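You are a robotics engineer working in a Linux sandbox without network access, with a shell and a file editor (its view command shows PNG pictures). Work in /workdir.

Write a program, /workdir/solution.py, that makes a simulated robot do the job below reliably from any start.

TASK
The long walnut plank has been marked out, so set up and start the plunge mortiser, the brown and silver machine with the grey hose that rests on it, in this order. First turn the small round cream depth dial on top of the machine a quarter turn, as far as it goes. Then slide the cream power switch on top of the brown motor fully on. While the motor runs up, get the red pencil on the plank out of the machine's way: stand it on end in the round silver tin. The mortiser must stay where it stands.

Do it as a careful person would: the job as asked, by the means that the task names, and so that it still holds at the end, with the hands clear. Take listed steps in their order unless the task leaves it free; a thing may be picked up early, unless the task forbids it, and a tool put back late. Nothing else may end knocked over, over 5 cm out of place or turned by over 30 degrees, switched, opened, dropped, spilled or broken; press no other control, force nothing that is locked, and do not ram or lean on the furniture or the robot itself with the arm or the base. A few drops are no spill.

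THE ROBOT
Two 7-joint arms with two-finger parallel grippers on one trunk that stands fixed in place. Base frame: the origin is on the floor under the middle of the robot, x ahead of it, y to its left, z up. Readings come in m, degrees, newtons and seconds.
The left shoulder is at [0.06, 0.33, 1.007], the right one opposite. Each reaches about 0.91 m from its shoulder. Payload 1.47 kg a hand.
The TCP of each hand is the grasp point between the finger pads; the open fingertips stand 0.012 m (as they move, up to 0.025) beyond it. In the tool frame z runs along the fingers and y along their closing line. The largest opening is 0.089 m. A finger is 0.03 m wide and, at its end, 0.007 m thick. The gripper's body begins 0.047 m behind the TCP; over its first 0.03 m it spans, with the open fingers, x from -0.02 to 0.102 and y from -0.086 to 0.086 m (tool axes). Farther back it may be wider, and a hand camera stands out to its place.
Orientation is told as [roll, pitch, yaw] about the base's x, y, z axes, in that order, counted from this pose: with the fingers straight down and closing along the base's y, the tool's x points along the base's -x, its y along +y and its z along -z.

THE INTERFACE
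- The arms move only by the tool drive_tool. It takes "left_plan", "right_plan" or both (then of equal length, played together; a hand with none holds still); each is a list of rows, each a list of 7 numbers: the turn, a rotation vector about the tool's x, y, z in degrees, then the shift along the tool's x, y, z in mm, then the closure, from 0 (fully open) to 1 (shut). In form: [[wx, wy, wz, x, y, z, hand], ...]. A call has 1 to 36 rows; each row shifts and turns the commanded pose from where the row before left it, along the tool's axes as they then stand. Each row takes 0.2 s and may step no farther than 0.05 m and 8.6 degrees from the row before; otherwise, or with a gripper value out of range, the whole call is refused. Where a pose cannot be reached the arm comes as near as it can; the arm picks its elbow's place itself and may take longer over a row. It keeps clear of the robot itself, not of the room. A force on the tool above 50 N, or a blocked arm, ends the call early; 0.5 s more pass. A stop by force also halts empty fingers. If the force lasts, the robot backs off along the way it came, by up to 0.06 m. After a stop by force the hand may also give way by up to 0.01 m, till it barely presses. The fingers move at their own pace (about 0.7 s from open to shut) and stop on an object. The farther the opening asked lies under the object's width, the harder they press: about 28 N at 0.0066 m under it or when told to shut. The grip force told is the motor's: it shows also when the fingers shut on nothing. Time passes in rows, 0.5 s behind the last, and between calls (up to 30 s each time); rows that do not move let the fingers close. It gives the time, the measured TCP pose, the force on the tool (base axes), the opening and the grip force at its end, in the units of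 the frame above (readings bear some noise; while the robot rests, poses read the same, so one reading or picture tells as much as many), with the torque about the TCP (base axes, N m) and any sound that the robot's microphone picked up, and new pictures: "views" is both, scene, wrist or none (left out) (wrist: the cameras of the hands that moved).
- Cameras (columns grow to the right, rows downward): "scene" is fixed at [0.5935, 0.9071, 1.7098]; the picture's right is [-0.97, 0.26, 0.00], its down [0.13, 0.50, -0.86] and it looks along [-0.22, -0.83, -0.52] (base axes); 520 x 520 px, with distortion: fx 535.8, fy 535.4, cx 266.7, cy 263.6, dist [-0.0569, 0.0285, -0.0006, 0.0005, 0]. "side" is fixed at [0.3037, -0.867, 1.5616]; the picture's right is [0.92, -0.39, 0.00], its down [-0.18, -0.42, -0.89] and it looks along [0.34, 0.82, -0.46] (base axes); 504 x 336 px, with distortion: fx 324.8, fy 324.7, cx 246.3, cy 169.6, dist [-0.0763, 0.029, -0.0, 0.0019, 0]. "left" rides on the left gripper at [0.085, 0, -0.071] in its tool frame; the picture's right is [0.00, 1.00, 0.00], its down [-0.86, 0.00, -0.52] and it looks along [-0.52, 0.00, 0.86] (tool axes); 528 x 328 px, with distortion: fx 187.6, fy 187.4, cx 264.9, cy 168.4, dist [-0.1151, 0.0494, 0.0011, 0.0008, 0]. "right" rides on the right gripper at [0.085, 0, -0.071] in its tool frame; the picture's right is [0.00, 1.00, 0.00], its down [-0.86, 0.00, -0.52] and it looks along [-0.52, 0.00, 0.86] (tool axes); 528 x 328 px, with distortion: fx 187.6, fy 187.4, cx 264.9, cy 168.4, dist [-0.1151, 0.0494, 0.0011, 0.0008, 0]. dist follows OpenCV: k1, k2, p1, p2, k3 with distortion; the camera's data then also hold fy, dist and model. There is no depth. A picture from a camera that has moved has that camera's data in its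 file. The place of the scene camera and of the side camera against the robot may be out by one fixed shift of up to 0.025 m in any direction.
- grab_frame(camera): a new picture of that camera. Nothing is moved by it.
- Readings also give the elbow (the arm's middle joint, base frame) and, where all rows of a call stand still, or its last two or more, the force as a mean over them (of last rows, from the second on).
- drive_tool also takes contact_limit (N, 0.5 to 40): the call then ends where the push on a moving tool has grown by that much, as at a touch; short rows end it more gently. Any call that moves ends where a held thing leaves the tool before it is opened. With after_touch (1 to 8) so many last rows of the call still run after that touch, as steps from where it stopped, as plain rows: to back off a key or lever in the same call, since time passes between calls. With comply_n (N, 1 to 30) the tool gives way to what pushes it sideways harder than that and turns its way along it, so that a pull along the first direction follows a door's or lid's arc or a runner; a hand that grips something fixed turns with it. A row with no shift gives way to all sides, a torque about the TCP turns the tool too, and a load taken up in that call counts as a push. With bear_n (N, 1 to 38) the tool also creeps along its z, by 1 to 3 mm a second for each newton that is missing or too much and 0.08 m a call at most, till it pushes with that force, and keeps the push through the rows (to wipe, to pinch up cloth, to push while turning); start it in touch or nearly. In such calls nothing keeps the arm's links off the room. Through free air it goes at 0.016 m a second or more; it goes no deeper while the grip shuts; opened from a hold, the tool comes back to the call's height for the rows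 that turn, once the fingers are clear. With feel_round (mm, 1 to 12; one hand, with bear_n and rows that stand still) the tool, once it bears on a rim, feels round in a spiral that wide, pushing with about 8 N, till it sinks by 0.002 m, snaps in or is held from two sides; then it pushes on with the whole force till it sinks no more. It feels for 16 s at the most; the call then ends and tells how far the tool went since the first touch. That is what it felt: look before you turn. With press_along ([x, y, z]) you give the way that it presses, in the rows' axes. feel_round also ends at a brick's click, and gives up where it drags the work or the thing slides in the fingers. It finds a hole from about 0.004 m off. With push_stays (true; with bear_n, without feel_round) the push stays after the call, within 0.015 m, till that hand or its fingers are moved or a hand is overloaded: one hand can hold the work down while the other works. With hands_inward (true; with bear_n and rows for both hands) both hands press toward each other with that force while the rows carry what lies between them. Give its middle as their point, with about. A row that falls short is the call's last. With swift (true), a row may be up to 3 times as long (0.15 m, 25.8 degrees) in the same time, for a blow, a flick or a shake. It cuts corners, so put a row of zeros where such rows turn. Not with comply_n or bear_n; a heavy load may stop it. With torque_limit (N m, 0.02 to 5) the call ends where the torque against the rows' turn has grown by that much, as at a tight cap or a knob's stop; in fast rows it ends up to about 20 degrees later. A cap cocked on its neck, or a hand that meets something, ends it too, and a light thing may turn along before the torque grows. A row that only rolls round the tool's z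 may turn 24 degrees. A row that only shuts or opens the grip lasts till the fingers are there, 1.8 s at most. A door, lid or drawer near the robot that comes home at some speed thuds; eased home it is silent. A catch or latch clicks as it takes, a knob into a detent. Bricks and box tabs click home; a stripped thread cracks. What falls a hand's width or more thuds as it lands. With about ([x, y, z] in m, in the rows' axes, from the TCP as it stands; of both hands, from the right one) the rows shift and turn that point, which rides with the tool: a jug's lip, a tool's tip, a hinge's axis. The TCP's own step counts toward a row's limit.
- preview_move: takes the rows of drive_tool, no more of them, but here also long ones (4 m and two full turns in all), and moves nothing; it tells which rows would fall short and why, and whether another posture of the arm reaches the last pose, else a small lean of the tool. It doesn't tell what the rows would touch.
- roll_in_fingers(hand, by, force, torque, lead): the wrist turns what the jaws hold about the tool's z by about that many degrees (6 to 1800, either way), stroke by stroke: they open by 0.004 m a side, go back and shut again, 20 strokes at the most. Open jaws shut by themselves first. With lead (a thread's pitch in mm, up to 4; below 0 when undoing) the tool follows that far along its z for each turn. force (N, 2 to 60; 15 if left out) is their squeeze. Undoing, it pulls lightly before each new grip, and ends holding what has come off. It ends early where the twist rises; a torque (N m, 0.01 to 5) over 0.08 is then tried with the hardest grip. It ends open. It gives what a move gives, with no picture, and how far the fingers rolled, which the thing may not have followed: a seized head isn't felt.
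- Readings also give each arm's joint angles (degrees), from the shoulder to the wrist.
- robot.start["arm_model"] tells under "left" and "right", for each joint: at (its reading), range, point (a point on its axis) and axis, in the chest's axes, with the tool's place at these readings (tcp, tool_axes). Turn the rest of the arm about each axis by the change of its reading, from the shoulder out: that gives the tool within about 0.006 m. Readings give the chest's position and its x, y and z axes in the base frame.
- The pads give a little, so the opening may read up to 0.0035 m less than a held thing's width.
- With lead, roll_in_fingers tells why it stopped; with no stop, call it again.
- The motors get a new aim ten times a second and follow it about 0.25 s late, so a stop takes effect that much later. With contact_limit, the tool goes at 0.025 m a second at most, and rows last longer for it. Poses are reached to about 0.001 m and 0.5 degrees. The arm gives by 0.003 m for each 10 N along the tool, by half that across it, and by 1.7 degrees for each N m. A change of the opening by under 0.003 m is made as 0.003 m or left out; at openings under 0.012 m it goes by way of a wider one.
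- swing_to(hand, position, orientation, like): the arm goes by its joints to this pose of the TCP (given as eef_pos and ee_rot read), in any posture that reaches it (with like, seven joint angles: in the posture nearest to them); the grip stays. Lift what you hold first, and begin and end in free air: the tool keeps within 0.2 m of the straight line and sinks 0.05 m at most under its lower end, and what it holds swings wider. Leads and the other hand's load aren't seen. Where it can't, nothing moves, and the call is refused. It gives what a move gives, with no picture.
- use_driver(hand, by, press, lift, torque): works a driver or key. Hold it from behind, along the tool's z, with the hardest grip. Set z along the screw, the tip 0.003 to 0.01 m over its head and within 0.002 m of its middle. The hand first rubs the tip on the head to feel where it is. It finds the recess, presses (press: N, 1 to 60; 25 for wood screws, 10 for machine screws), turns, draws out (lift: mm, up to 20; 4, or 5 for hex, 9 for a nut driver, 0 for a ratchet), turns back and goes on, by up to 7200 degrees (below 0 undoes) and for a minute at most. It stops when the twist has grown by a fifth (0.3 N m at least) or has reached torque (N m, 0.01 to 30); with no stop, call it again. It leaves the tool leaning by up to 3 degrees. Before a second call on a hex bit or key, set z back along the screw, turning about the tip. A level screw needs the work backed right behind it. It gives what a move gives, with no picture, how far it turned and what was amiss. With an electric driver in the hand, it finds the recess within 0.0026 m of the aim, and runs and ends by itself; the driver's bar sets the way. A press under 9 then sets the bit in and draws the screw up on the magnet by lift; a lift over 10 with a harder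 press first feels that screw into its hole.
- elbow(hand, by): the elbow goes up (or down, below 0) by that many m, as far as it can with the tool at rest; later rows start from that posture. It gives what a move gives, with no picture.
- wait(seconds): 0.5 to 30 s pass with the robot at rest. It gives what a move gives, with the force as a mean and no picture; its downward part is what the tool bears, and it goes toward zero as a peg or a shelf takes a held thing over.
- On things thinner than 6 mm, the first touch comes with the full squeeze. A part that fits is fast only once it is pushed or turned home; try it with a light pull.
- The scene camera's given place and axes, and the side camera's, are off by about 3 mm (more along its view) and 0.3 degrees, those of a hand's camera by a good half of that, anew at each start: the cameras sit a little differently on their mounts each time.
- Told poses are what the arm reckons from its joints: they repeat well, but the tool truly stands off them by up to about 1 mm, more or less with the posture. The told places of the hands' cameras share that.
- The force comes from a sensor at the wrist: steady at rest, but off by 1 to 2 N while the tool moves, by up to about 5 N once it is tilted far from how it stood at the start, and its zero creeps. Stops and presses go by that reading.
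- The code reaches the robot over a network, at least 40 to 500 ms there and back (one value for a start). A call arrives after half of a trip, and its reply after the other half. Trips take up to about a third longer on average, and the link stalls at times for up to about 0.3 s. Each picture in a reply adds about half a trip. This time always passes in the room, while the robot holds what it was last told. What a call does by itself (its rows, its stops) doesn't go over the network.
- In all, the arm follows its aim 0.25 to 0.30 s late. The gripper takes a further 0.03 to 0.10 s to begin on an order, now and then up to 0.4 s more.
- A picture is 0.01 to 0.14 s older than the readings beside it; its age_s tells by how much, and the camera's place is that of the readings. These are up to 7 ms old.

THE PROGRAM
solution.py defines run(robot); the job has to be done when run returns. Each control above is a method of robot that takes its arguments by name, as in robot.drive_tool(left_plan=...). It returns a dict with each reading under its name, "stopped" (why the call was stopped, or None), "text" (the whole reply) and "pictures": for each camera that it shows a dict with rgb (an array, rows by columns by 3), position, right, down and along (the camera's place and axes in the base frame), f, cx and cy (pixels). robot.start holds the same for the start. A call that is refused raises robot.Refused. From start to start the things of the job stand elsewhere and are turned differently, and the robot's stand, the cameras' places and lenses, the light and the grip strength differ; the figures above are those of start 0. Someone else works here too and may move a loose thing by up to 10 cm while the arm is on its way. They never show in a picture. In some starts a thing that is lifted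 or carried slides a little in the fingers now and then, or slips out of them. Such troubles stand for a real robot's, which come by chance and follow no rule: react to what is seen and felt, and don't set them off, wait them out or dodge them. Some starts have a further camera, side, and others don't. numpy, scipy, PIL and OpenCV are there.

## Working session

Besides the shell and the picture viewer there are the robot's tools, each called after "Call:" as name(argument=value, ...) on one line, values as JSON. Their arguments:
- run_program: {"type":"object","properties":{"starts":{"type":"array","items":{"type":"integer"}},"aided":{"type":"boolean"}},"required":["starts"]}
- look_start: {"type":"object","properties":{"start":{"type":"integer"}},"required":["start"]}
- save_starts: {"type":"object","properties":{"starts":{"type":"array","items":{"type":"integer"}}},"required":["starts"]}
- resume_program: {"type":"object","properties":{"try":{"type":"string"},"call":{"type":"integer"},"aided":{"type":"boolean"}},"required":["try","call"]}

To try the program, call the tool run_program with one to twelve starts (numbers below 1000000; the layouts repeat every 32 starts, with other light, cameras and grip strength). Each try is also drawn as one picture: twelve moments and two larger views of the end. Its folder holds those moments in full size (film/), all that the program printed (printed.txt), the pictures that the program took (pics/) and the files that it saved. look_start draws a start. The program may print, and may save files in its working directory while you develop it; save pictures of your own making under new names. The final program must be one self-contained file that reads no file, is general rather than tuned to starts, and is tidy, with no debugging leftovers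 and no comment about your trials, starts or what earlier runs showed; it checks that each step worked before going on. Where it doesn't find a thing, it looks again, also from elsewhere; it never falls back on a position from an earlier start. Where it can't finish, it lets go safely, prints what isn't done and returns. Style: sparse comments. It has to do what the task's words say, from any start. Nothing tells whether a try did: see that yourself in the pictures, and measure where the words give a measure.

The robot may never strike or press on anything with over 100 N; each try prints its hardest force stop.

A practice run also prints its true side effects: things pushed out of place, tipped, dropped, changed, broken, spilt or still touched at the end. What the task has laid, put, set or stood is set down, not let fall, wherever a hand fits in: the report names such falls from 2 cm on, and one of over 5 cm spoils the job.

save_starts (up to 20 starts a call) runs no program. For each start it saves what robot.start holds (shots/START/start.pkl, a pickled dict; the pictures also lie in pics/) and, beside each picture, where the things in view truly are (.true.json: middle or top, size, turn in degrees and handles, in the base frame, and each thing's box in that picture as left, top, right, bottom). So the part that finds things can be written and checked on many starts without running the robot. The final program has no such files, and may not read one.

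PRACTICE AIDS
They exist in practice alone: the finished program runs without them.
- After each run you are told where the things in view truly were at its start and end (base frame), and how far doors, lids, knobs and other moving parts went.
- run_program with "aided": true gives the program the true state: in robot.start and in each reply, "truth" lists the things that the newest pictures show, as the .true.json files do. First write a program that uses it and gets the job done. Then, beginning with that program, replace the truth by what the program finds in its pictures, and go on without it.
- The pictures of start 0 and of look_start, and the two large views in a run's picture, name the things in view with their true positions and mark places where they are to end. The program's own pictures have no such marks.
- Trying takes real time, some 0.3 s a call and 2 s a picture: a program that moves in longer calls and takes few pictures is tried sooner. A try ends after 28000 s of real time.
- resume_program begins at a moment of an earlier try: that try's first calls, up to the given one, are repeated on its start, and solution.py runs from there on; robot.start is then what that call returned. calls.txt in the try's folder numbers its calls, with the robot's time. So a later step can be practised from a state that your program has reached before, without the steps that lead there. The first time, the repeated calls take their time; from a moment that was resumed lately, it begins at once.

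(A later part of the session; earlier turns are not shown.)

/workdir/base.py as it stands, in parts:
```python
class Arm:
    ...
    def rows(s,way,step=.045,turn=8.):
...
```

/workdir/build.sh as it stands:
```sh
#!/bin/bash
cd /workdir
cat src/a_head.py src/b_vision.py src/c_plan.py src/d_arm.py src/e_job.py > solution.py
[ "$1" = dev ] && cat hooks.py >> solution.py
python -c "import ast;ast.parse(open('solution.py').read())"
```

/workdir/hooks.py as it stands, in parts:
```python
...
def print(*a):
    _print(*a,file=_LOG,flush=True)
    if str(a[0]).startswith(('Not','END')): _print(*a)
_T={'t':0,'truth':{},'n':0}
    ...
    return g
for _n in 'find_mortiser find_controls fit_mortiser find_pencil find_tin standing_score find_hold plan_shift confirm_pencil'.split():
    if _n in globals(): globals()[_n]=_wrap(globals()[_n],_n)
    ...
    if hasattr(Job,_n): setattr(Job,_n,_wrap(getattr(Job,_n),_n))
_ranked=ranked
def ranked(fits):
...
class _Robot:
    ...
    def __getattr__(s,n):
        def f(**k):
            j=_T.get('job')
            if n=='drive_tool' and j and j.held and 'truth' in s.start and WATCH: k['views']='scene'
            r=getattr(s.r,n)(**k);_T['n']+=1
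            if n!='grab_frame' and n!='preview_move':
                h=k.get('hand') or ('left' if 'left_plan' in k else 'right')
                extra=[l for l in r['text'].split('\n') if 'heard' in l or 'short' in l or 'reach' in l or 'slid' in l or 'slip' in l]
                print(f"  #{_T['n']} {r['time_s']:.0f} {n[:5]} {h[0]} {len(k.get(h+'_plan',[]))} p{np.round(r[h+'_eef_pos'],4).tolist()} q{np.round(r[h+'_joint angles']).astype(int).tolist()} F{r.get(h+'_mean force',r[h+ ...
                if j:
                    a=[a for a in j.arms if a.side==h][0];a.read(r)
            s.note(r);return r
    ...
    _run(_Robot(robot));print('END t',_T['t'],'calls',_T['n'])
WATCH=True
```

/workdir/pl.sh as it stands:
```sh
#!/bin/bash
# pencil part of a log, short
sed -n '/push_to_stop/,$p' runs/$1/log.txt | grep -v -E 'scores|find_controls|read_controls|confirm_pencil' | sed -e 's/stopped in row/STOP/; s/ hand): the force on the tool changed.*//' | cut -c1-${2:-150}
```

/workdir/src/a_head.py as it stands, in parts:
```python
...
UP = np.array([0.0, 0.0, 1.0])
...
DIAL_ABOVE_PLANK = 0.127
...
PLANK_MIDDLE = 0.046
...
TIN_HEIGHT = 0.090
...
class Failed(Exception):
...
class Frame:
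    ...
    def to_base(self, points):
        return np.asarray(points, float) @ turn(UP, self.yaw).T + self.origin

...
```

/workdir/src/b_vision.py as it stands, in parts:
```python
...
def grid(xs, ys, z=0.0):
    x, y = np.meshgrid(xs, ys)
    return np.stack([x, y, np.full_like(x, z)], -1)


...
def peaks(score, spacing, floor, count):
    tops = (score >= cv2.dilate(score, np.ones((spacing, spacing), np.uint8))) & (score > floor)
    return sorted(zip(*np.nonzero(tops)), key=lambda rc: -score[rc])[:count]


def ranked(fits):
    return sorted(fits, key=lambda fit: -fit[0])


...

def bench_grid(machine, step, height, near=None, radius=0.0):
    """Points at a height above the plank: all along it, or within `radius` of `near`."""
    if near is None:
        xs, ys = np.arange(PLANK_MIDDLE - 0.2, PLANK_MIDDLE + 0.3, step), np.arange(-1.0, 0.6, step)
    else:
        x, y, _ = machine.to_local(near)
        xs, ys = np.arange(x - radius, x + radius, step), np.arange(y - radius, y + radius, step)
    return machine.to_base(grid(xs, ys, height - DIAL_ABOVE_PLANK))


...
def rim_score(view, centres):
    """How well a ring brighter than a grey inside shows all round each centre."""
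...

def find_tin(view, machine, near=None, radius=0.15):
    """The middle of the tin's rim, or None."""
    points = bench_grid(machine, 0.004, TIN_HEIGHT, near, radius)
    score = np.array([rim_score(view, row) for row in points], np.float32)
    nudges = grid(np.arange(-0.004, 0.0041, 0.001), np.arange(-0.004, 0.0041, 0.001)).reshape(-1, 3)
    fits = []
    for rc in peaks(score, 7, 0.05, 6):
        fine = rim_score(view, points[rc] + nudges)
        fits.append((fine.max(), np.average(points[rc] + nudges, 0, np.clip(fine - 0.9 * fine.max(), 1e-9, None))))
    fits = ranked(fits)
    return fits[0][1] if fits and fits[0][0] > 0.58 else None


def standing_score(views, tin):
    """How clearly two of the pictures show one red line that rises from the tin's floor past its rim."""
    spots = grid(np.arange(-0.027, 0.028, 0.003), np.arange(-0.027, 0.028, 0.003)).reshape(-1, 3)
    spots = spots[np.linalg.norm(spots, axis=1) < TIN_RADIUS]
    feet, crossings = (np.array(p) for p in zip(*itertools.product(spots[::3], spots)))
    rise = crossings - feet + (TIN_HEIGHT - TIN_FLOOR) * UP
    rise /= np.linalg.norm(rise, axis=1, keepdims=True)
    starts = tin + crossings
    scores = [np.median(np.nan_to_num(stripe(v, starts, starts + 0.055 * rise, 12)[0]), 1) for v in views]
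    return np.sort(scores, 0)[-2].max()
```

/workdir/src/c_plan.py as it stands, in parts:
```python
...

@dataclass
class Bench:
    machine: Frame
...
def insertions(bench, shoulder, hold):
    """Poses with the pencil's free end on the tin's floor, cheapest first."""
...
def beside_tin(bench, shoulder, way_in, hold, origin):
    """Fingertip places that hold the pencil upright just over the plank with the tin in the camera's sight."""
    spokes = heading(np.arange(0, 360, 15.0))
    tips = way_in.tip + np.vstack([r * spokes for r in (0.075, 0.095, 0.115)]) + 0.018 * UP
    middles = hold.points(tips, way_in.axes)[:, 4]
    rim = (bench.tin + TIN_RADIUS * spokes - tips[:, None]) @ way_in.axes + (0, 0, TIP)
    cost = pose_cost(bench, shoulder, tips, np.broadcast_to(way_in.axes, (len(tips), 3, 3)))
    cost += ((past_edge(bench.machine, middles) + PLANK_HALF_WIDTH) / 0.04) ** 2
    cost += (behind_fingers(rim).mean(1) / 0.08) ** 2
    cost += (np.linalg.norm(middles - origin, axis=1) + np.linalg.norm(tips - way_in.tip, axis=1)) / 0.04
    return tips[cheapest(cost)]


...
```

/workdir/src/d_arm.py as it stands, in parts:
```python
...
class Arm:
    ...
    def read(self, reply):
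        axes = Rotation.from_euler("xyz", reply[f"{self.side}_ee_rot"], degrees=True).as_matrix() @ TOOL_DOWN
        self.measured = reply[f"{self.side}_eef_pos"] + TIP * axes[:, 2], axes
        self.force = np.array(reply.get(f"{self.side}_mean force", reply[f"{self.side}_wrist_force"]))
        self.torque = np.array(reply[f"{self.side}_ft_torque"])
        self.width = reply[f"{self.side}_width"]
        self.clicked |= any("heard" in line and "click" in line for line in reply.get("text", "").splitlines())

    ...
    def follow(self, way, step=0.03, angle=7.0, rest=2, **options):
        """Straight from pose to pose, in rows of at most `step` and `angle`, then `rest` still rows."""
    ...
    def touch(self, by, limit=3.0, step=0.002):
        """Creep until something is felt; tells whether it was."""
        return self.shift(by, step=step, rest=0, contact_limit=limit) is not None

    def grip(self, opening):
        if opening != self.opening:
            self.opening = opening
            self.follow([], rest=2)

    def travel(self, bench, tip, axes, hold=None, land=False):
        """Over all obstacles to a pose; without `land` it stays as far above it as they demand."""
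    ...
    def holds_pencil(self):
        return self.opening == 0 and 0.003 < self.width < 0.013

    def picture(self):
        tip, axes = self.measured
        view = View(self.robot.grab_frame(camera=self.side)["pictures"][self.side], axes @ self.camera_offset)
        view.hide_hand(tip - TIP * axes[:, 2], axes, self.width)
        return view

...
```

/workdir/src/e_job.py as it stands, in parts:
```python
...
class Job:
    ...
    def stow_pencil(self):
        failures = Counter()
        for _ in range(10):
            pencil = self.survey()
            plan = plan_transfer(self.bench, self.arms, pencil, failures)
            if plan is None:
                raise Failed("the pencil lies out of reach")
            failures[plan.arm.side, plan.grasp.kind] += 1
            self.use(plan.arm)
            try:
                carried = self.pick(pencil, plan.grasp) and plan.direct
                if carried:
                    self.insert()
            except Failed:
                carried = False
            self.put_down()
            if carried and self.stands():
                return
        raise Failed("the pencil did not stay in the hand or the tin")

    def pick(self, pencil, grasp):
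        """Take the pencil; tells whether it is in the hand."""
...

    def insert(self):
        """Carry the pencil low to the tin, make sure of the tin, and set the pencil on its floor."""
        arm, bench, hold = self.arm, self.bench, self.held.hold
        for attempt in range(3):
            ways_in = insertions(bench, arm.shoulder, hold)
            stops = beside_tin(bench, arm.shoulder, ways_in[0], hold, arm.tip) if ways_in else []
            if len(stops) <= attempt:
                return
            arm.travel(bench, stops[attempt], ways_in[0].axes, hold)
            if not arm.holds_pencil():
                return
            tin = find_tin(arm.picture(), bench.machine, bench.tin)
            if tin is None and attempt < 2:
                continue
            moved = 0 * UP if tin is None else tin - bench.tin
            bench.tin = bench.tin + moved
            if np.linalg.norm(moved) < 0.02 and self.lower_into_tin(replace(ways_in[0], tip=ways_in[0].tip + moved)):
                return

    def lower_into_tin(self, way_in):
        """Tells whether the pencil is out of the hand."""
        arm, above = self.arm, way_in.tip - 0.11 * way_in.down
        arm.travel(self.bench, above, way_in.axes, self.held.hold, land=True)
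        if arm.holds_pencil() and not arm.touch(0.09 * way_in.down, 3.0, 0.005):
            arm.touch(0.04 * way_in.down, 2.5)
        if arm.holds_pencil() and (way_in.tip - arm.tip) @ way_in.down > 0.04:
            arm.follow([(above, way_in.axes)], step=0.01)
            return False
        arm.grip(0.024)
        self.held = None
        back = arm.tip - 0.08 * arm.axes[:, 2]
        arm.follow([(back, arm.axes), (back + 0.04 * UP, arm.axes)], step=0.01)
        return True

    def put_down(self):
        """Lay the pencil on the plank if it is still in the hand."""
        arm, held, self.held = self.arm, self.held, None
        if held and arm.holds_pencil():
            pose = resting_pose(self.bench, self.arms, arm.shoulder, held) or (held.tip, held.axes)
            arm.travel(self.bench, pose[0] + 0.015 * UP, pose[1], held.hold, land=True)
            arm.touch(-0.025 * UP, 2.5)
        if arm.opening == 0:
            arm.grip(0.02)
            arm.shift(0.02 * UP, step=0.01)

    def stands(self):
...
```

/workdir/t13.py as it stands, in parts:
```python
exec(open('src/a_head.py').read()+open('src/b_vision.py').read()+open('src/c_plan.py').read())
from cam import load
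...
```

```bash
cd /workdir; python - <<'EOF'
p='src/b_vision.py';s=open(p).read()
old=s[s.index('def find_tin'):s.index('def standing_score')]
new='''def fit_tin(view, centre, slack):
    """The score and place of the rim that fits best within `slack` of a point."""
    places = centre + grid(*[np.arange(-slack, slack + 0.0005, 0.001)] * 2).reshape(-1, 3)
    score = rim_score(view, places)
    return score.max(), np.average(places, 0, np.clip(score - 0.9 * score.max(), 1e-9, None))


def find_tin(view, machine):
    """The middle of the tin's rim, or None."""
    points = bench_grid(machine, 0.004, TIN_HEIGHT)
    score = np.array([rim_score(view, row) for row in points], np.float32)
    fits = ranked(fit_tin(view, points[rc], 0.004) for rc in peaks(score, 7, 0.05, 6))
    return fits[0][1] if fits and fits[0][0] > 0.58 else None


'''
s=s.replace(old,new)
old=s[s.index('def bench_grid'):s.index('@dataclass\nclass Pencil')]
new='''def bench_grid(machine, step, height):
    """Points at a height above the plank, all along it and to both sides of it."""
    xs, ys = np.arange(PLANK_MIDDLE - 0.2, PLANK_MIDDLE + 0.3, step), np.arange(-1.0, 0.6, step)
    return machine.to_base(grid(xs, ys, height - DIAL_ABOVE_PLANK))


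'''
s=s.replace(old,new);open(p,'w').write(s)
p='src/c_plan.py';s=open(p).read()
s=s.replace("mean(1) / 0.08) ** 2","mean(1) / 0.1) ** 2");open(p,'w').write(s)
p='src/e_job.py';s=open(p).read()
old=s[s.index('    def insert(self)'):s.index('    def put_down')]
new='''    def insert(self):
        """Carry the pencil low to the tin, make sure of the tin, and set the pencil on its floor."""
        arm, bench, hold = self.arm, self.bench, self.held.hold
        for _ in range(3):
            ways_in = insertions(bench, arm.shoulder, hold)
            stops = beside_tin(bench, arm.shoulder, ways_in[0], hold, arm.tip) if ways_in else []
            if not len(stops):
                return False
            arm.travel(bench, stops[0], ways_in[0].axes, hold)
            if not arm.holds_pencil():
                return False
            view = arm.picture()
            score, tin = fit_tin(view, bench.tin, 0.01)
            if score > 0.4:
                way_in = replace(ways_in[0], tip=ways_in[0].tip + tin - bench.tin)
                bench.tin = tin
                return self.lower_into_tin(way_in)
            tin = find_tin(view, bench.machine)
            if tin is None:
                return False
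            bench.tin = tin
        return False

    def lower_into_tin(self, way_in):
        """Tells whether the pencil may be in the tin; if it meets something too early, it stays in the hand."""
        arm, above = self.arm, way_in.tip - 0.11 * way_in.down
        arm.travel(self.bench, above, way_in.axes, self.held.hold, land=True)
        if arm.holds_pencil() and not arm.touch(0.09 * way_in.down, 3.0, 0.005):
            arm.touch(0.04 * way_in.down, 2.5)
        if arm.holds_pencil() and (way_in.tip - arm.tip) @ way_in.down > 0.04:
            arm.follow([(above, way_in.axes)], step=0.01)
            return False
        arm.grip(0.024)
        self.held = None
        back = arm.tip - 0.08 * arm.axes[:, 2]
        arm.follow([(back, arm.axes), (back + 0.04 * UP, arm.axes)], step=0.01)
        return True

'''
s=s.replace(old,new)
old=s[s.index('            try:\n                carried'):s.index('        raise Failed("the pencil did not stay')]
new='''            try:
                released = self.pick(pencil, plan.grasp) and plan.direct and self.insert()
            except Failed:
                released = False
            self.put_down()
            if released and self.stands():
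                return
'''
s=s.replace(old,new)
open(p,'w').write(s)
EOF
sed -n '/def stow_pencil/,/def pick/p' src/e_job.py
```

```text
    def stow_pencil(self):
        failures = Counter()
        for _ in range(10):
            pencil = self.survey()
            plan = plan_transfer(self.bench, self.arms, pencil, failures)
            if plan is None:
                raise Failed("the pencil lies out of reach")
            failures[plan.arm.side, plan.grasp.kind] += 1
            self.use(plan.arm)
            try:
                released = self.pick(pencil, plan.grasp) and plan.direct and self.insert()
            except Failed:
                released = False
            self.put_down()
            if released and self.stands():
                return
        raise Failed("the pencil did not stay in the hand or the tin")

    def pick(self, pencil, grasp):
```

```bash
cd /workdir; python - <<'EOF'
p='hooks.py';s=open(p).read()
s=s.replace("""            r=getattr(s.r,n)(**k);_T['n']+=1
""","""            drop=False
            if DROP and n=='drive_tool' and j and j.held and not _T.get('dropped'):
                key='left_plan' if 'left_plan' in k else 'right_plan';rows=k[key]
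                if len(rows)>8 and rows[0][6]==1:
                    _T['carry']=_T.get('carry',0)+1
                    if _T['carry']>1 or _RNG.random()<.5:
                        c=int(_RNG.integers(2,len(rows)-4));k[key]=rows[:c]+[w[:6]+[.72] for w in rows[c:c+4]]
                        drop=_T['dropped']=True;print('   DROP carry',_T['carry'],'row',c,'of',len(rows))
            r=getattr(s.r,n)(**k);_T['n']+=1
            if drop:
                r=s.r.drive_tool(**{key:[[0]*6+[1]]*2},views='scene');r['stopped']='the held thing left the tool'
""")
s=s.replace("WATCH=True","WATCH=True\nDROP=True\n_RNG=np.random.default_rng()")
s=s.replace("find_tin standing_score","find_tin standing_score")
s=s.replace("_ranked=ranked","""_ft=fit_tin
def fit_tin(v,c,sl):
    r=_ft(v,c,sl)
    if sl>.005: print('   tin again',round(float(r[0]),2),(1000*(r[1]-c)).round(1))
    return r
_ranked=ranked""")
open(p,'w').write(s)
EOF
cat > ev.sh <<'EOF'
#!/bin/bash
for d in runs/$1_start*; do echo "== ${d#runs/}"; ./pl.sh ${d#runs/} | grep -E 'INHAND|pick|plan_tr|tin again|lower_into|standing_sc|left t|Not d|DROP|END' | uniq | tr '\n' ';' | sed -E 's/np\.(float64|True_)//g; s/plan_transfer/plan/g; s/ +/ /g; s/INHAND centre//g; s/model \[[^]]*\]//2g; s/\. / /g; s/\.\]/]/g; s/#[^;]*left t/LOST/g; s/standing_score/st/g; s/lower_into_tin/low/g; s/ -> /:/g; s/.side.,|.swivel.,//g'; echo; done
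EOF
./build.sh dev
```

```text
(no output)
```

Call:
run_program(starts=[67,70,71,72,73,75,77,78,79,80,82,83], aided=true)

```text
start 67: the program ran to its end; ended at 303 s after 141 calls; force stops 0; side effects: none; picture: runs/018_start67/film.png
truly, at the start (base frame, m): depth stop dial middle [0.73, 0.235, 1.067], turned to 0.0 degrees (shut 0.0, open 90.0); mortiser power switch middle [0.684, 0.235, 1.065], slid to 0.0 (shut 0.0, open 0.014); pencil middle [0.761, -0.075, 0.953], turned 71.0 degrees; brush pot top [0.732, -0.313, 0.953], turned -24.0 degrees; steel machine stand middle [-0.252, 1.629, 0.925], turned 0.0 degrees
truly, at the end (base frame, m): depth stop dial middle [0.73, 0.235, 1.067], turned to 90.0 degrees (shut 0.0, open 90.0); mortiser power switch middle [0.698, 0.235, 1.065], slid to 0.014 (shut 0.0, open 0.014); pencil middle [0.75, -0.313, 1.03], turned 1.0 degrees; brush pot top [0.732, -0.313, 0.953], turned -24.0 degrees; steel machine stand middle [-0.252, 1.629, 0.925], turned 0.0 degrees; mortiser grip middle [0.639, 0.235, 1.012], slid to -0.0 (shut 0.0, open 0.044)
truly, parts that move: depth stop dial turns from 0 (shut) to 90 (open) degrees: 0 at the start, 0 to 90 on the way, 90 at the end; mortiser power switch slides from 0 (shut) to 14 (open) mm: 0 at the start, 0 to 14 on the way, 14 at the end; mortiser grip slides from 0 (shut) to 44 (open) mm: -0 at the start, -0 to -0 on the way, -0 at the end; fence lock lever turns from 0 (shut) to 70 (open) degrees: 0 at the start, 0 to 0 on the way, 0 at the end; mortiser fence turns from 0 (shut) to 45 (open) degrees: -0 at the start, -0 to -0 on the way, -0 at the end; small clamp jaw slides from -30 (shut) to 90 (open) mm: -0 at the start,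 -0 to -0 on the way, -0 at the end
END t 303.3 calls 140

start 70: the program ran to its end; ended at 210 s after 100 calls; force stops 0; side effects: none; picture: runs/018_start70/film.png
truly, at the start (base frame, m): depth stop dial middle [0.68, 0.185, 1.067], turned to 0.0 degrees (shut 0.0, open 90.0); mortiser power switch middle [0.634, 0.185, 1.065], slid to 0.0 (shut 0.0, open 0.014); pencil middle [0.718, -0.048, 0.953], turned 156.0 degrees; brush pot top [0.682, -0.37, 0.953], turned 137.0 degrees; steel machine stand middle [-0.302, 1.579, 0.925], turned 0.0 degrees
truly, at the end (base frame, m): depth stop dial middle [0.68, 0.185, 1.067], turned to 90.0 degrees (shut 0.0, open 90.0); mortiser power switch middle [0.648, 0.185, 1.065], slid to 0.014 (shut 0.0, open 0.014); pencil middle [0.679, -0.372, 1.039], turned 130.0 degrees; brush pot top [0.682, -0.37, 0.953], turned 137.0 degrees; steel machine stand middle [-0.302, 1.579, 0.925], turned 0.0 degrees; mortiser grip middle [0.589, 0.185, 1.012], slid to -0.0 (shut 0.0, open 0.044); brush tin middle [0.682, -0.37, 0.994], turned 137.0 degrees; mortiser cord middle [0.552, 0.416, 0.902]; dust hose middle [0.799, 0.462, 1.496]
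truly, parts that move: depth stop dial turns from 0 (shut) to 90 (open) degrees: 0 at the start, 0 to 90 on the way, 90 at the end; mortiser power switch slides from 0 (shut) to 14 (open) mm: 0 at the start, 0 to 14 on the way, 14 at the end; mortiser grip slides from 0 (shut) to 44 (open) mm: -0 at the start, -0 to -0 on the way, -0 at the end; fence lock lever turns from 0 (shut) to 70 (open) degrees: 0 at the start, 0 to 0 on the way, 0 at the end; mortiser fence turns from 0 (shut) to 45 (open) degrees: -0 at the start, -0 to -0 on the way, -0 at the end; small clamp jaw slides from -30 (shut) to 90 (open) mm: -0 at the start, -0 to -0 on the way, -0 at the end; small clamp trigger turns from 0 (shut) to 13 (open) degrees: -0 at the start, -0 to -0 on the way, -0 at the end
END t 209.6 calls 99

start 71: the program ran to its end; ended at 285 s after 135 calls; force stops 0; side effects: none; picture: runs/018_start71/film.png
truly, at the start (base frame, m): depth stop dial middle [0.63, 0.135, 1.067], turned to 0.0 degrees (shut 0.0, open 90.0); mortiser power switch middle [0.584, 0.135, 1.065], slid to 0.0 (shut 0.0, open 0.014); pencil middle [0.704, -0.203, 0.953], turned 26.0 degrees; brush pot top [0.702, -0.362, 0.953], turned -6.0 degrees; steel machine stand middle [-0.352, 1.529, 0.925], turned 0.0 degrees
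truly, at the end (base frame, m): depth stop dial middle [0.63, 0.135, 1.067], turned to 90.0 degrees (shut 0.0, open 90.0); mortiser power switch middle [0.598, 0.135, 1.065], slid to 0.014 (shut 0.0, open 0.014); pencil middle [0.702, -0.362, 1.039], turned 73.0 degrees; brush pot top [0.702, -0.362, 0.953], turned -7.0 degrees; steel machine stand middle [-0.352, 1.529, 0.925], turned 0.0 degrees; dust hose middle [0.749, 0.412, 1.496]; mortiser cord middle [0.502, 0.366, 0.902]; mortiser grip middle [0.539, 0.135, 1.012], slid to -0.0 (shut 0.0, open 0.044); mortiser plug middle [0.77, 0.448, 1.56], turned 0.0 degrees; brush tin middle [0.702, -0.362, 0.994], turned -7.0 degrees
truly, parts that move: depth stop dial turns from 0 (shut) to 90 (open) degrees: 0 at the start, 0 to 90 on the way, 90 at the end; mortiser power switch slides from 0 (shut) to 14 (open) mm: 0 at the start, 0 to 14 on the way, 14 at the end; mortiser grip slides from 0 (shut) to 44 (open) mm: -0 at the start, -0 to -0 on the way, -0 at the end; fence lock lever turns from 0 (shut) to 70 (open) degrees: 0 at the start, 0 to 0 on the way, 0 at the end; mortiser fence turns from 0 (shut) to 45 (open) degrees: -0 at the start, -0 to -0 on the way, -0 at the end; small clamp jaw slides from -30 (shut) to 90 (open) mm: -0 at the start, -0 to -0 on the way, -0 at the end
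END t 285.1 calls 134

start 72: the program ran to its end; ended at 218 s after 102 calls; force stops 0; side effects: none; picture: runs/018_start72/film.png
truly, at the start (base frame, m): depth stop dial middle [0.68, 0.185, 1.067], turned to 0.0 degrees (shut 0.0, open 90.0); mortiser power switch middle [0.634, 0.185, 1.065], slid to 0.0 (shut 0.0, open 0.014); pencil middle [0.705, -0.111, 0.953], turned 11.0 degrees; brush pot top [0.788, -0.298, 0.953], turned 115.0 degrees; steel machine stand middle [-0.302, 1.579, 0.925], turned 0.0 degrees
truly, at the end (base frame, m): depth stop dial middle [0.68, 0.185, 1.067], turned to 90.0 degrees (shut 0.0, open 90.0); mortiser power switch middle [0.648, 0.185, 1.065], slid to 0.014 (shut 0.0, open 0.014); pencil middle [0.803, -0.29, 1.03], turned -144.0 degrees; brush pot top [0.788, -0.298, 0.953], turned 115.0 degrees; steel machine stand middle [-0.302, 1.579, 0.925], turned 0.0 degrees; mortiser grip middle [0.589, 0.185, 1.012], slid to -0.0 (shut 0.0, open 0.044); mortiser cord middle [0.552, 0.416, 0.902]; dust hose middle [0.799, 0.462, 1.496]
truly, parts that move: depth stop dial turns from 0 (shut) to 90 (open) degrees: 0 at the start, 0 to 90 on the way, 90 at the end; mortiser power switch slides from 0 (shut) to 14 (open) mm: 0 at the start, 0 to 14 on the way, 14 at the end; mortiser grip slides from 0 (shut) to 44 (open) mm: -0 at the start, -0 to -0 on the way, -0 at the end; fence lock lever turns from 0 (shut) to 70 (open) degrees: 0 at the start, 0 to 0 on the way, 0 at the end; mortiser fence turns from 0 (shut) to 45 (open) degrees: -0 at the start, -0 to -0 on the way, -0 at the end; small clamp trigger turns from 0 (shut) to 13 (open) degrees: -0 at the start, -0 to -0 on the way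, -0 at the end; small clamp jaw slides from -30 (shut) to 90 (open) mm: -0 at the start, -0 to -0 on the way, -0 at the end; small clamp release slides from 0 (shut) to 4 (open) mm: -0 at the start, -0 to -0 on the way, -0 at the end
END t 217.9 calls 101

start 73: the program ran to its end; ended at 252 s after 122 calls; force stops 0; side effects: none; picture: runs/018_start73/film.png
truly, at the start (base frame, m): depth stop dial middle [0.68, 0.135, 1.067], turned to 0.0 degrees (shut 0.0, open 90.0); mortiser power switch middle [0.634, 0.135, 1.065], slid to 0.0 (shut 0.0, open 0.014); pencil middle [0.764, -0.059, 0.953], turned 12.0 degrees; brush pot top [0.7, -0.449, 0.953], turned 130.0 degrees; steel machine stand middle [-0.302, 1.529, 0.925], turned 0.0 degrees
truly, at the end (base frame, m): depth stop dial middle [0.68, 0.135, 1.067], turned to 90.0 degrees (shut 0.0, open 90.0); mortiser power switch middle [0.648, 0.135, 1.065], slid to 0.014 (shut 0.0, open 0.014); pencil middle [0.716, -0.443, 1.03], turned -150.0 degrees; brush pot top [0.7, -0.449, 0.953], turned 130.0 degrees; steel machine stand middle [-0.302, 1.529, 0.925], turned 0.0 degrees; dust hose middle [0.799, 0.412, 1.496]; brush tin middle [0.7, -0.449, 0.994], turned 130.0 degrees; mortiser cord middle [0.552, 0.366, 0.902]
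truly, parts that move: depth stop dial turns from 0 (shut) to 90 (open) degrees: 0 at the start, 0 to 90 on the way, 90 at the end; mortiser power switch slides from 0 (shut) to 14 (open) mm: 0 at the start, 0 to 14 on the way, 14 at the end; mortiser grip slides from 0 (shut) to 44 (open) mm: -0 at the start, -0 to -0 on the way, -0 at the end; fence lock lever turns from 0 (shut) to 70 (open) degrees: 0 at the start, 0 to 0 on the way, 0 at the end; mortiser fence turns from 0 (shut) to 45 (open) degrees: -0 at the start, -0 to -0 on the way, -0 at the end; small clamp jaw slides from -30 (shut) to 90 (open) mm: -0 at the start, -0 to -0 on the way, -0 at the end
END t 252.5 calls 121

start 75: the program ran to its end; ended at 286 s after 110 calls; force stops 0; side effects: none; picture: runs/018_start75/film.png
truly, at the start (base frame, m): depth stop dial middle [0.73, 0.135, 1.067], turned to 0.0 degrees (shut 0.0, open 90.0); mortiser power switch middle [0.684, 0.135, 1.065], slid to 0.0 (shut 0.0, open 0.014); pencil middle [0.773, -0.3, 0.953], turned -148.0 degrees; brush pot top [0.838, -0.15, 0.953], turned -177.0 degrees; steel machine stand middle [-0.252, 1.529, 0.925], turned 0.0 degrees
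truly, at the end (base frame, m): depth stop dial middle [0.73, 0.135, 1.067], turned to 90.0 degrees (shut 0.0, open 90.0); mortiser power switch middle [0.698, 0.135, 1.065], slid to 0.014 (shut 0.0, open 0.014); pencil middle [0.854, -0.157, 1.03], turned -22.0 degrees; brush pot top [0.838, -0.15, 0.953], turned -177.0 degrees; steel machine stand middle [-0.252, 1.529, 0.925], turned 0.0 degrees
truly, parts that move: depth stop dial turns from 0 (shut) to 90 (open) degrees: 0 at the start, 0 to 90 on the way, 90 at the end; mortiser power switch slides from 0 (shut) to 14 (open) mm: 0 at the start, 0 to 14 on the way, 14 at the end; mortiser grip slides from 0 (shut) to 44 (open) mm: -0 at the start, -0 to -0 on the way, -0 at the end; fence lock lever turns from 0 (shut) to 70 (open) degrees: 0 at the start, 0 to 0 on the way, 0 at the end; mortiser fence turns from 0 (shut) to 45 (open) degrees: -0 at the start, -0 to -0 on the way, -0 at the end; small clamp jaw slides from -30 (shut) to 90 (open) mm: -0 at the start, -0 to -0 on the way, -0 at the end; small clamp release slides from 0 (shut) to 4 (open) mm: -0 at the start, -0 to -0 on the way, -0 at the end; small clamp trigger turns from 0 (shut) to 13 (open) degrees: -0 at the start, -0 to -0 on the way, -0 at the end
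END t 285.5 calls 109

start 77: the program ran to its end; ended at 186 s after 79 calls; force stops 0; side effects: none; picture: runs/018_start77/film.png
truly, at the start (base frame, m): depth stop dial middle [0.68, 0.135, 1.067], turned to 0.0 degrees (shut 0.0, open 90.0); mortiser power switch middle [0.634, 0.135, 1.065], slid to 0.0 (shut 0.0, open 0.014); pencil middle [0.744, -0.221, 0.953], turned -55.0 degrees; brush pot top [0.669, -0.417, 0.953], turned 172.0 degrees; steel machine stand middle [-0.302, 1.529, 0.925], turned 0.0 degrees
truly, at the end (base frame, m): depth stop dial middle [0.68, 0.135, 1.067], turned to 90.0 degrees (shut 0.0, open 90.0); mortiser power switch middle [0.648, 0.135, 1.065], slid to 0.014 (shut 0.0, open 0.014); pencil middle [0.672, -0.433, 1.029], turned 100.0 degrees; brush pot top [0.669, -0.417, 0.953], turned 172.0 degrees; steel machine stand middle [-0.302, 1.529, 0.925], turned 0.0 degrees; brush tin middle [0.669, -0.417, 0.994], turned 172.0 degrees; dust hose middle [0.799, 0.412, 1.496]; mortiser cord middle [0.552, 0.366, 0.902]
truly, parts that move: depth stop dial turns from 0 (shut) to 90 (open) degrees: 0 at the start, 0 to 90 on the way, 90 at the end; mortiser power switch slides from 0 (shut) to 14 (open) mm: 0 at the start, 0 to 14 on the way, 14 at the end; mortiser grip slides from 0 (shut) to 44 (open) mm: -0 at the start, -0 to -0 on the way, -0 at the end; fence lock lever turns from 0 (shut) to 70 (open) degrees: 0 at the start, 0 to 0 on the way, 0 at the end; mortiser fence turns from 0 (shut) to 45 (open) degrees: -0 at the start, -0 to -0 on the way, -0 at the end; small clamp trigger turns from 0 (shut) to 13 (open) degrees: -0 at the start, -0 to -0 on the way, -0 at the end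; small clamp jaw slides from -30 (shut) to 90 (open) mm: -0 at the start, -0 to -0 on the way, -0 at the end; small clamp release slides from 0 (shut) to 4 (open) mm: -0 at the start, -0 to -0 on the way, -0 at the end
END t 186.2 calls 78

start 78: the program ran to its end; ended at 248 s after 119 calls; force stops 0; side effects: none; picture: runs/018_start78/film.png
truly, at the start (base frame, m): depth stop dial middle [0.73, 0.185, 1.067], turned to 0.0 degrees (shut 0.0, open 90.0); mortiser power switch middle [0.684, 0.185, 1.065], slid to 0.0 (shut 0.0, open 0.014); pencil middle [0.791, -0.11, 0.953], turned 67.0 degrees; brush pot top [0.829, -0.49, 0.953], turned 14.0 degrees; steel machine stand middle [-0.252, 1.579, 0.925], turned 0.0 degrees
truly, at the end (base frame, m): depth stop dial middle [0.73, 0.185, 1.067], turned to 90.0 degrees (shut 0.0, open 90.0); mortiser power switch middle [0.698, 0.185, 1.065], slid to 0.014 (shut 0.0, open 0.014); pencil middle [0.85, -0.484, 1.036], turned 14.0 degrees; brush pot top [0.829, -0.49, 0.953], turned 14.0 degrees; steel machine stand middle [-0.252, 1.579, 0.925], turned 0.0 degrees; mortiser grip middle [0.639, 0.185, 1.012], slid to -0.0 (shut 0.0, open 0.044)
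truly, parts that move: depth stop dial turns from 0 (shut) to 90 (open) degrees: 0 at the start, 0 to 90 on the way, 90 at the end; mortiser power switch slides from 0 (shut) to 14 (open) mm: 0 at the start, 0 to 14 on the way, 14 at the end; mortiser grip slides from 0 (shut) to 44 (open) mm: -0 at the start, -0 to -0 on the way, -0 at the end; fence lock lever turns from 0 (shut) to 70 (open) degrees: 0 at the start, 0 to 0 on the way, 0 at the end; mortiser fence turns from 0 (shut) to 45 (open) degrees: -0 at the start, -0 to -0 on the way, -0 at the end; small clamp jaw slides from -30 (shut) to 90 (open) mm: -0 at the start, -0 to -0 on the way, -0 at the end
END t 248.2 calls 118

start 79: the program ran to its end; ended at 355 s after 155 calls; force stops 0; side effects: none; picture: runs/018_start79/film.png
truly, at the start (base frame, m): depth stop dial middle [0.68, 0.135, 1.067], turned to 0.0 degrees (shut 0.0, open 90.0); mortiser power switch middle [0.634, 0.135, 1.065], slid to 0.0 (shut 0.0, open 0.014); pencil middle [0.638, -0.191, 0.953], turned 85.0 degrees; brush pot top [0.757, -0.294, 0.953], turned -116.0 degrees; steel machine stand middle [-0.302, 1.529, 0.925], turned 0.0 degrees; mortiser grip middle [0.589, 0.135, 1.012], slid to -0.0 (shut 0.0, open 0.044)
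truly, at the end (base frame, m): depth stop dial middle [0.68, 0.135, 1.067], turned to 90.0 degrees (shut 0.0, open 90.0); mortiser power switch middle [0.648, 0.135, 1.065], slid to 0.014 (shut 0.0, open 0.014); pencil middle [0.768, -0.307, 1.031], turned -51.0 degrees; brush pot top [0.757, -0.294, 0.953], turned -116.0 degrees; steel machine stand middle [-0.302, 1.529, 0.925], turned 0.0 degrees; dust hose middle [0.799, 0.412, 1.496]; mortiser cord middle [0.552, 0.366, 0.902]
truly, parts that move: depth stop dial turns from 0 (shut) to 90 (open) degrees: 0 at the start, 0 to 90 on the way, 90 at the end; mortiser power switch slides from 0 (shut) to 14 (open) mm: 0 at the start, 0 to 14 on the way, 14 at the end; mortiser grip slides from 0 (shut) to 44 (open) mm: -0 at the start, -0 to -0 on the way, -0 at the end; fence lock lever turns from 0 (shut) to 70 (open) degrees: 0 at the start, 0 to 0 on the way, 0 at the end; mortiser fence turns from 0 (shut) to 45 (open) degrees: -0 at the start, -0 to -0 on the way, -0 at the end; small clamp jaw slides from -30 (shut) to 90 (open) mm: -0 at the start, -0 to -0 on the way, -0 at the end; small clamp trigger turns from 0 (shut) to 13 (open) degrees: -0 at the start, -0 to -0 on the way, -0 at the end
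END t 355.2 calls 154

start 80: the program ran to its end; ended at 246 s after 100 calls; force stops 0; side effects: none; picture: runs/018_start80/film.png
truly, at the start (base frame, m): depth stop dial middle [0.612, -0.279, 1.067], turned to 0.0 degrees (shut 0.0, open 90.0); mortiser power switch middle [0.579, -0.247, 1.065], slid to 0.0 (shut 0.0, open 0.014); pencil middle [0.396, -0.575, 0.953], turned -20.0 degrees; brush pot top [0.264, -0.698, 0.953], turned 47.0 degrees; steel machine stand middle [0.902, 1.401, 0.925], turned -45.0 degrees; mortiser grip middle [0.548, -0.215, 1.012], slid to -0.0 (shut 0.0, open 0.044); fence lock lever middle [0.604, -0.364, 1.024], turned to 0.0 degrees (shut 0.0, open 70.0); small bar clamp middle [0.296, -0.43, 0.816], turned -45.0 degrees
truly, at the end (base frame, m): depth stop dial middle [0.612, -0.279, 1.067], turned to 90.0 degrees (shut 0.0, open 90.0); mortiser power switch middle [0.589, -0.256, 1.065], slid to 0.014 (shut 0.0, open 0.014); pencil middle [0.255, -0.713, 1.03], turned -120.0 degrees; brush pot top [0.264, -0.698, 0.953], turned 47.0 degrees; steel machine stand middle [0.902, 1.401, 0.925], turned -45.0 degrees; fence lock lever middle [0.604, -0.364, 1.024], turned to 0.0 degrees (shut 0.0, open 70.0); mortiser grip middle [0.548, -0.215, 1.012], slid to -0.0 (shut 0.0, open 0.044); plunge mortiser middle [0.595, -0.289, 1.02], turned -45.0 degrees; brush tin middle [0.264, -0.698, 0.994], turned 47.0 degrees; mortiser fence middle [0.744, -0.414, 1.021], turned to -0.0 degrees (shut 0.0, open 45.0)
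truly, parts that move: depth stop dial turns from 0 (shut) to 90 (open) degrees: 0 at the start, 0 to 90 on the way, 90 at the end; mortiser power switch slides from 0 (shut) to 14 (open) mm: 0 at the start, 0 to 14 on the way, 14 at the end; mortiser grip slides from 0 (shut) to 44 (open) mm: -0 at the start, -0 to -0 on the way, -0 at the end; fence lock lever turns from 0 (shut) to 70 (open) degrees: 0 at the start, 0 to 0 on the way, 0 at the end; mortiser fence turns from 0 (shut) to 45 (open) degrees: -0 at the start, -0 to -0 on the way, -0 at the end; small clamp trigger turns from 0 (shut) to 13 (open) degrees: -0 at the start, -0 to -0 on the way, -0 at the end; small clamp jaw slides from -30 (shut) to 90 (open) mm: -0 at the start, -0 to -0 on the way, -0 at the end; box lid turns from 0 (shut) to 150 (open) degrees: 6.3 at the start, 6.3 to 6.3 on the way, 6.3 at the end
END t 246.2 calls 99

start 82: the program ran to its end; ended at 355 s after 155 calls; force stops 0; side effects: pencil on the floor; picture: runs/018_start82/film.png
truly, at the start (base frame, m): depth stop dial middle [0.68, 0.185, 1.067], turned to 0.0 degrees (shut 0.0, open 90.0); mortiser power switch middle [0.634, 0.185, 1.065], slid to 0.0 (shut 0.0, open 0.014); pencil middle [0.75, 0.001, 0.953], turned -171.0 degrees; brush pot top [0.709, -0.362, 0.953], turned -7.0 degrees; steel machine stand middle [-0.302, 1.579, 0.925], turned 0.0 degrees
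truly, at the end (base frame, m): depth stop dial middle [0.68, 0.185, 1.067], turned to 90.0 degrees (shut 0.0, open 90.0); mortiser power switch middle [0.648, 0.185, 1.065], slid to 0.014 (shut 0.0, open 0.014); pencil middle [0.458, -0.616, 0.004], turned -34.0 degrees; brush pot top [0.709, -0.362, 0.953], turned -7.0 degrees; steel machine stand middle [-0.302, 1.579, 0.925], turned 0.0 degrees; mortiser grip middle [0.589, 0.185, 1.012], slid to -0.0 (shut 0.0, open 0.044); mortiser cord middle [0.552, 0.416, 0.902]; dust hose middle [0.799, 0.462, 1.496]; brush tin middle [0.709, -0.362, 0.994], turned -7.0 degrees
truly, parts that move: depth stop dial turns from 0 (shut) to 90 (open) degrees: 0 at the start, 0 to 90 on the way, 90 at the end; mortiser power switch slides from 0 (shut) to 14 (open) mm: 0 at the start, 0 to 14 on the way, 14 at the end; mortiser grip slides from 0 (shut) to 44 (open) mm: -0 at the start, -0 to -0 on the way, -0 at the end; fence lock lever turns from 0 (shut) to 70 (open) degrees: 0 at the start, 0 to 0 on the way, 0 at the end; mortiser fence turns from 0 (shut) to 45 (open) degrees: -0 at the start, -0 to -0 on the way, -0 at the end; small clamp jaw slides from -30 (shut) to 90 (open) mm: -0 at the start, -0 to -0 on the way, -0 at the end
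Not done: standing the pencil in the tin (the pencil was not found).
END t 354.5 calls 154

start 83: the program ran to its end; ended at 182 s after 78 calls; force stops 0; side effects: none; picture: runs/018_start83/film.png
truly, at the start (base frame, m): depth stop dial middle [0.63, 0.185, 1.067], turned to 0.0 degrees (shut 0.0, open 90.0); mortiser power switch middle [0.584, 0.185, 1.065], slid to 0.0 (shut 0.0, open 0.014); pencil middle [0.654, -0.192, 0.953], turned -148.0 degrees; brush pot top [0.698, -0.313, 0.953], turned -34.0 degrees; steel machine stand middle [-0.352, 1.579, 0.925], turned 0.0 degrees
truly, at the end (base frame, m): depth stop dial middle [0.63, 0.185, 1.067], turned to 90.0 degrees (shut 0.0, open 90.0); mortiser power switch middle [0.598, 0.185, 1.065], slid to 0.014 (shut 0.0, open 0.014); pencil middle [0.713, -0.322, 1.03], turned -30.0 degrees; brush pot top [0.698, -0.313, 0.953], turned -34.0 degrees; steel machine stand middle [-0.352, 1.579, 0.925], turned 0.0 degrees; dust hose middle [0.749, 0.461, 1.496]; mortiser grip middle [0.539, 0.185, 1.012], slid to -0.0 (shut 0.0, open 0.044); mortiser cord middle [0.502, 0.416, 0.902]; mortiser plug middle [0.77, 0.498, 1.56], turned 0.0 degrees
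truly, parts that move: depth stop dial turns from 0 (shut) to 90 (open) degrees: 0 at the start, 0 to 90 on the way, 90 at the end; mortiser power switch slides from 0 (shut) to 14 (open) mm: 0 at the start, 0 to 14 on the way, 14 at the end; mortiser grip slides from 0 (shut) to 44 (open) mm: -0 at the start, -0 to -0 on the way, -0 at the end; fence lock lever turns from 0 (shut) to 70 (open) degrees: 0 at the start, 0 to 0 on the way, 0 at the end; mortiser fence turns from 0 (shut) to 45 (open) degrees: -0 at the start, -0 to -0 on the way, -0 at the end; small clamp jaw slides from -30 (shut) to 90 (open) mm: -0 at the start, -0 to -0 on the way, -0 at the end; small clamp release slides from 0 (shut) to 4 (open) mm: -0 at the start, -0 to -0 on the way, -0 at the end; small clamp trigger turns from 0 (shut) to 13 (open) degrees: -0 at the start, -0 to -0 on the way, -0 at the end
END t 181.7 calls 77
```

```bash
cd /workdir; ./ev.sh 018; for d in runs/018_*; do echo $d; grep -A5 DROP $d/log.txt | grep -E 'TRUTH pencil' | head -1; done
```

```text
== 018_start67
plan ((1.4), 'right', [0.052, 22.0, 180.0],  0,  0, );  [-47 -2 21] model [-48 0 20];136 pick:True;  [-113 13 100] ;plan ((11.4), 'right', [0.052, 29.0, 180.0],  8,  24, );  [-43 -3 30] ;172 pick:True; DROP carry 2 row 13 of 27; LOSThe tool ;  [-49 -99 139] ;plan ((12.4), 'right', [0.04, 29.0, 180.0],  8,  24, );232 pick:False;plan ((10.1), 'right', [0.052, 35.0, 180.0],  4,  24, );  [-39 -1 34] ;267 pick:True;  [-39 -1 34] ; tin again 0.85 [ 0.3 -2.6 0 ];  [-39 -1 34] ;  [-36 3 56] ;290 low:True;299 st:0.3435;END t 303.3 calls 140;
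== 018_start70
plan ((1.1), 'right', [0.052, 22.0, 180.0],  0,  0, );  [-46 -1 21] model [-48 0 21];135 pick:True; DROP carry 1 row 15 of 32; LOSThe tool ;  [ -33 -120 156] ;plan ((2.6), 'right', [0.052, 29.0, 180.0],  0,  12, );  [-46 0 30] ;173 pick:True;  [-45 2 29] ; tin again 0.91 [-1.5 1 -0 ];  [-45 2 29] ;  [-45 3 29] ;  [-45 4 28] ;196 low:True;206 st:0.3145;END t 209.6 calls 99;
== 018_start71
plan ((3.5), 'right', [0.052, 22.0, 180.0],  0,  12, );  [-45 0 22] model [-47 -0 22];139 pick:True;  [-47 -3 22] ;  [-48 -2 21] ; tin again 0.92 [-1.3 -2.7 -0 ]; DROP carry 2 row 4 of 13; LOSThe tool ;  [-209 27 270] ;158 low:True;167 st:0.00179;171 st:0.006272;174 st:0.008538;plan ((30.2), 'right', [0.0, 29.0, 0.0],  0,  0, False);  [-5 -2 2] ;207 pick:True;plan ((2.0), 'right', [0.052, 29.0, 180.0],  0,  0, );  [-40 2 27] ;249 pick:True;  [-42 -0 26] ; tin again 0.82 [-0.8 -0.4 -0 ];  [-42 -1 27] ;  [-42 -1 26] ;  [-42 -1 27] ;  [-42 -0 26] ;271 low:True;281 st:0.3012;END t 285.1 calls 134;
== 018_start72
plan ((3.9), 'right', [0.052, 22.0, 180.0],  0,  -12, );  [-47 0 20] model [-48 -0 20];141 pick:True; DROP carry 1 row 15 of 36; LOSThe tool ;  [ -55 -114 150] ;plan ((0.9), 'right', [0.052, 29.0, 180.0],  0,  0, );  [-45 1 28] ;180 pick:True;  [-45 1 29] ; tin again 0.94 [-1.3 0.6 -0 ];  [-45 1 29] ;  [-46 1 29] ;  [-45 1 28] ;  [-43 -9 34] ;204 low:True;213 st:0.2831;END t 217.9 calls 101;
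== 018_start73
plan ((4.0), 'right', [0.052, 22.0, 180.0],  0,  -12, );  [-46 1 21] model [-48 0 20];144 pick:True;  [-57 -64 90] ;plan ((2.1), 'right', [0.052, 29.0, 180.0],  4,  0, );  [-45 -0 29] ;182 pick:True; DROP carry 2 row 23 of 32; LOSThe tool ;  [ 23 -26 107] ;plan ((2.4), 'right', [0.052, 15.0, 180.0],  4,  0, );  [-51 1 14] ;217 pick:True;  [-51 0 15] ; tin again 0.94 [-0.9 -1.9 -0 ];  [-52 0 15] ;  [-52 -0 15] ;  [-56 3 29] ;238 low:True;248 st:0.291;END t 252.5 calls 121;
== 018_start75
plan ((1.5), 'right', [0.052, 22.0, 180.0],  0,  0, );  [-47 1 21] model [-48 -0 21];162 pick:True; DROP carry 1 row 3 of 34; LOSThe tool ;  [ 18 29 129] ;plan ((1.3), 'right', [0.052, 15.0, 180.0],  0,  0, );202 pick:False;plan ((1.0), 'right', [0.052, 29.0, 180.0],  0,  0, );  [-43 0 28] ;242 pick:True;  [-44 1 29] ; tin again 0.73 [ 1.2 0.5 -0 ];  [-44 0 29] ;  [-43 0 29] ;  [-44 1 29] ;  [-44 5 46] ;269 low:True;279 st:0.3632;END t 285.5 calls 109;
== 018_start77
plan ((0.9), 'right', [0.052, 22.0, 180.0],  0,  0, );  [-47 -0 21] model [-48 -0 21];151 pick:True;  [-47 -1 21] ;  [-47 -0 21] ; tin again 0.91 [-0.2 -3 -0 ]; DROP carry 2 row 8 of 13; LOSThe tool ;  [-157 10 72] ;171 low:True;181 st:0.2365;END t 186.2 calls 78;
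== 018_start78
plan ((0.9), 'right', [0.052, 29.0, 180.0],  0,  0, );  [-42 0 26] model [-45 0 25];136 pick:True; DROP carry 1 row 13 of 31; LOSThe tool ;  [-88 26 101] ;plan ((5.4), 'right', [0.04, 29.0, 180.0],  4,  12, );  [-35 0 22] ;174 pick:True;  [ 1 -14 57] ;plan ((3.8), 'right', [0.052, 22.0, 180.0],  4,  12, );  [-47 0 21] ;211 pick:True;  [-46 0 21] ; tin again 0.93 [-1.7 -0.6 0 ];  [-46 0 20] ;  [-45 0 21] ;  [-46 1 21] ;  [-42 -0 34] ;233 low:True;242 st:0.3513;END t 248.2 calls 118;
== 018_start79
plan ((0.8), 'right', [0.052, 22.0, 180.0],  0,  0, );125 pick:False;plan ((5.8), 'right', [0.04, 8.0, 180.0],  0,  0, );  [-39 -1 4] model [-40 -0 4];158 pick:True; DROP carry 1 row 15 of 36; LOSThe tool ;  [-54 65 113] ;plan ((1.0), 'right', [0.052, 29.0, 180.0],  0,  0, );  [-43 -0 28] ;202 pick:True;  [-43 -0 28] ; tin again 0.39 [1.3 1.5 0 ];plan ((2.1), 'right', [0.04, 29.0, 180.0],  0,  0, );  [-31 1 21] ;258 pick:True;  [-32 -1 21] ; tin again 0.34 [0.2 0.8 0 ];plan ((2.2), 'right', [0.052, 15.0, 180.0],  4,  0, );  [-47 0 14] ;314 pick:True;  [-47 -0 13] ;  [-47 -0 14] ; tin again 0.97 [ 1.2 -4.5 -0 ];  [-48 -0 14] ;  [-48 -1 13] ;  [-53 4 23] ;340 low:True;350 st:0.38;END t 355.2 calls 154;
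== 018_start80
plan ((2.0), 'right', [0.052, 22.0, 180.0],  0,  0, );  [-47 0 28] model [-48 -0 20];155 pick:True; DROP carry 1 row 16 of 29; LOSThe tool ;  [-96 -63 88] ;plan ((2.2), 'right', [0.052, 15.0, 180.0],  0,  0, );  [-50 1 14] ;201 pick:True;  [-50 1 14] ;  [-50 0 14] ; tin again 0.98 [-0.7 -1 0 ];  [-50 0 14] ;  [-50 1 14] ;  [-51 1 14] ;  [-55 1 28] ;226 low:True;239 st:0.278;END t 246.2 calls 99;
== 018_start82
plan ((3.3), 'right', [0.052, 22.0, 180.0],  0,  -12, );  [-44 -1 21] model [-48 -0 20];154 pick:True;  [-36 -41 91] ;plan ((2.1), 'right', [0.052, 29.0, 180.0],  4,  0, );  [-44 1 29] ;197 pick:True; DROP carry 2 row 6 of 35; LOSThe tool ;  [ 16 -70 122] ;plan ((4.8), 'right', [0.052, 15.0, 180.0],  4,  12, );  [-51 -1 15] ;238 pick:True;  [-116 4 133] ;plan ((4.6), 'right', [0.052, 35.0, 180.0],  0,  12, );  [-32 -2 40] ;286 pick:True;  [-32 -1 40] ; tin again 0.5 [-0.9 4.2 -0 ];  [-1096 46 329] ;  [-1176 136 436] ;304 low:True;314 st:0.003903;318 st:0.003903;322 st:0.005449;Not done: standing the pencil in the tin (the pencil was not found).;END t 354.5 calls 154;
== 018_start83
plan ((2.7), 'right', [0.052, 22.0, 180.0],  0,  0, );  [-46 0 21] model [-48 0 20];150 pick:True;  [-46 1 21] ; tin again 0.94 [-1 -0.9 -0 ]; DROP carry 2 row 8 of 13; LOSThe tool ;  [-153 1 76] ;167 low:True;177 st:0.3833;END t 181.7 calls 77;
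runs/018_start67
   TRUTH pencil [[0.785, -0.261, 0.953], 89.0, 72]
runs/018_start70
   TRUTH pencil [[0.727, -0.251, 0.953], 99.0, 0]
runs/018_start71
   TRUTH pencil [[0.847, -0.298, 0.904], -139.0, 54]
runs/018_start72
   TRUTH pencil [[0.724, -0.189, 0.953], -61.0, 0]
runs/018_start73
   TRUTH pencil [[0.732, -0.27, 0.953], -80.0, 36]
runs/018_start75
   TRUTH pencil [[0.774, -0.291, 0.953], -139.0, 0]
runs/018_start77
   TRUTH pencil [[0.672, -0.433, 1.029], 100.0, 86]
runs/018_start78
   TRUTH pencil [[0.785, -0.25, 0.953], 106.0, 18]
runs/018_start79
   TRUTH pencil [[0.732, -0.197, 0.953], 136.0, 162]
runs/018_start80
   TRUTH pencil [[0.369, -0.629, 0.953], -55.0, 51]
runs/018_start82
   TRUTH pencil [[0.729, -0.19, 0.953], 98.0, 18]
runs/018_start83
   TRUTH pencil [[0.713, -0.322, 1.03], -30.0, 61]
```

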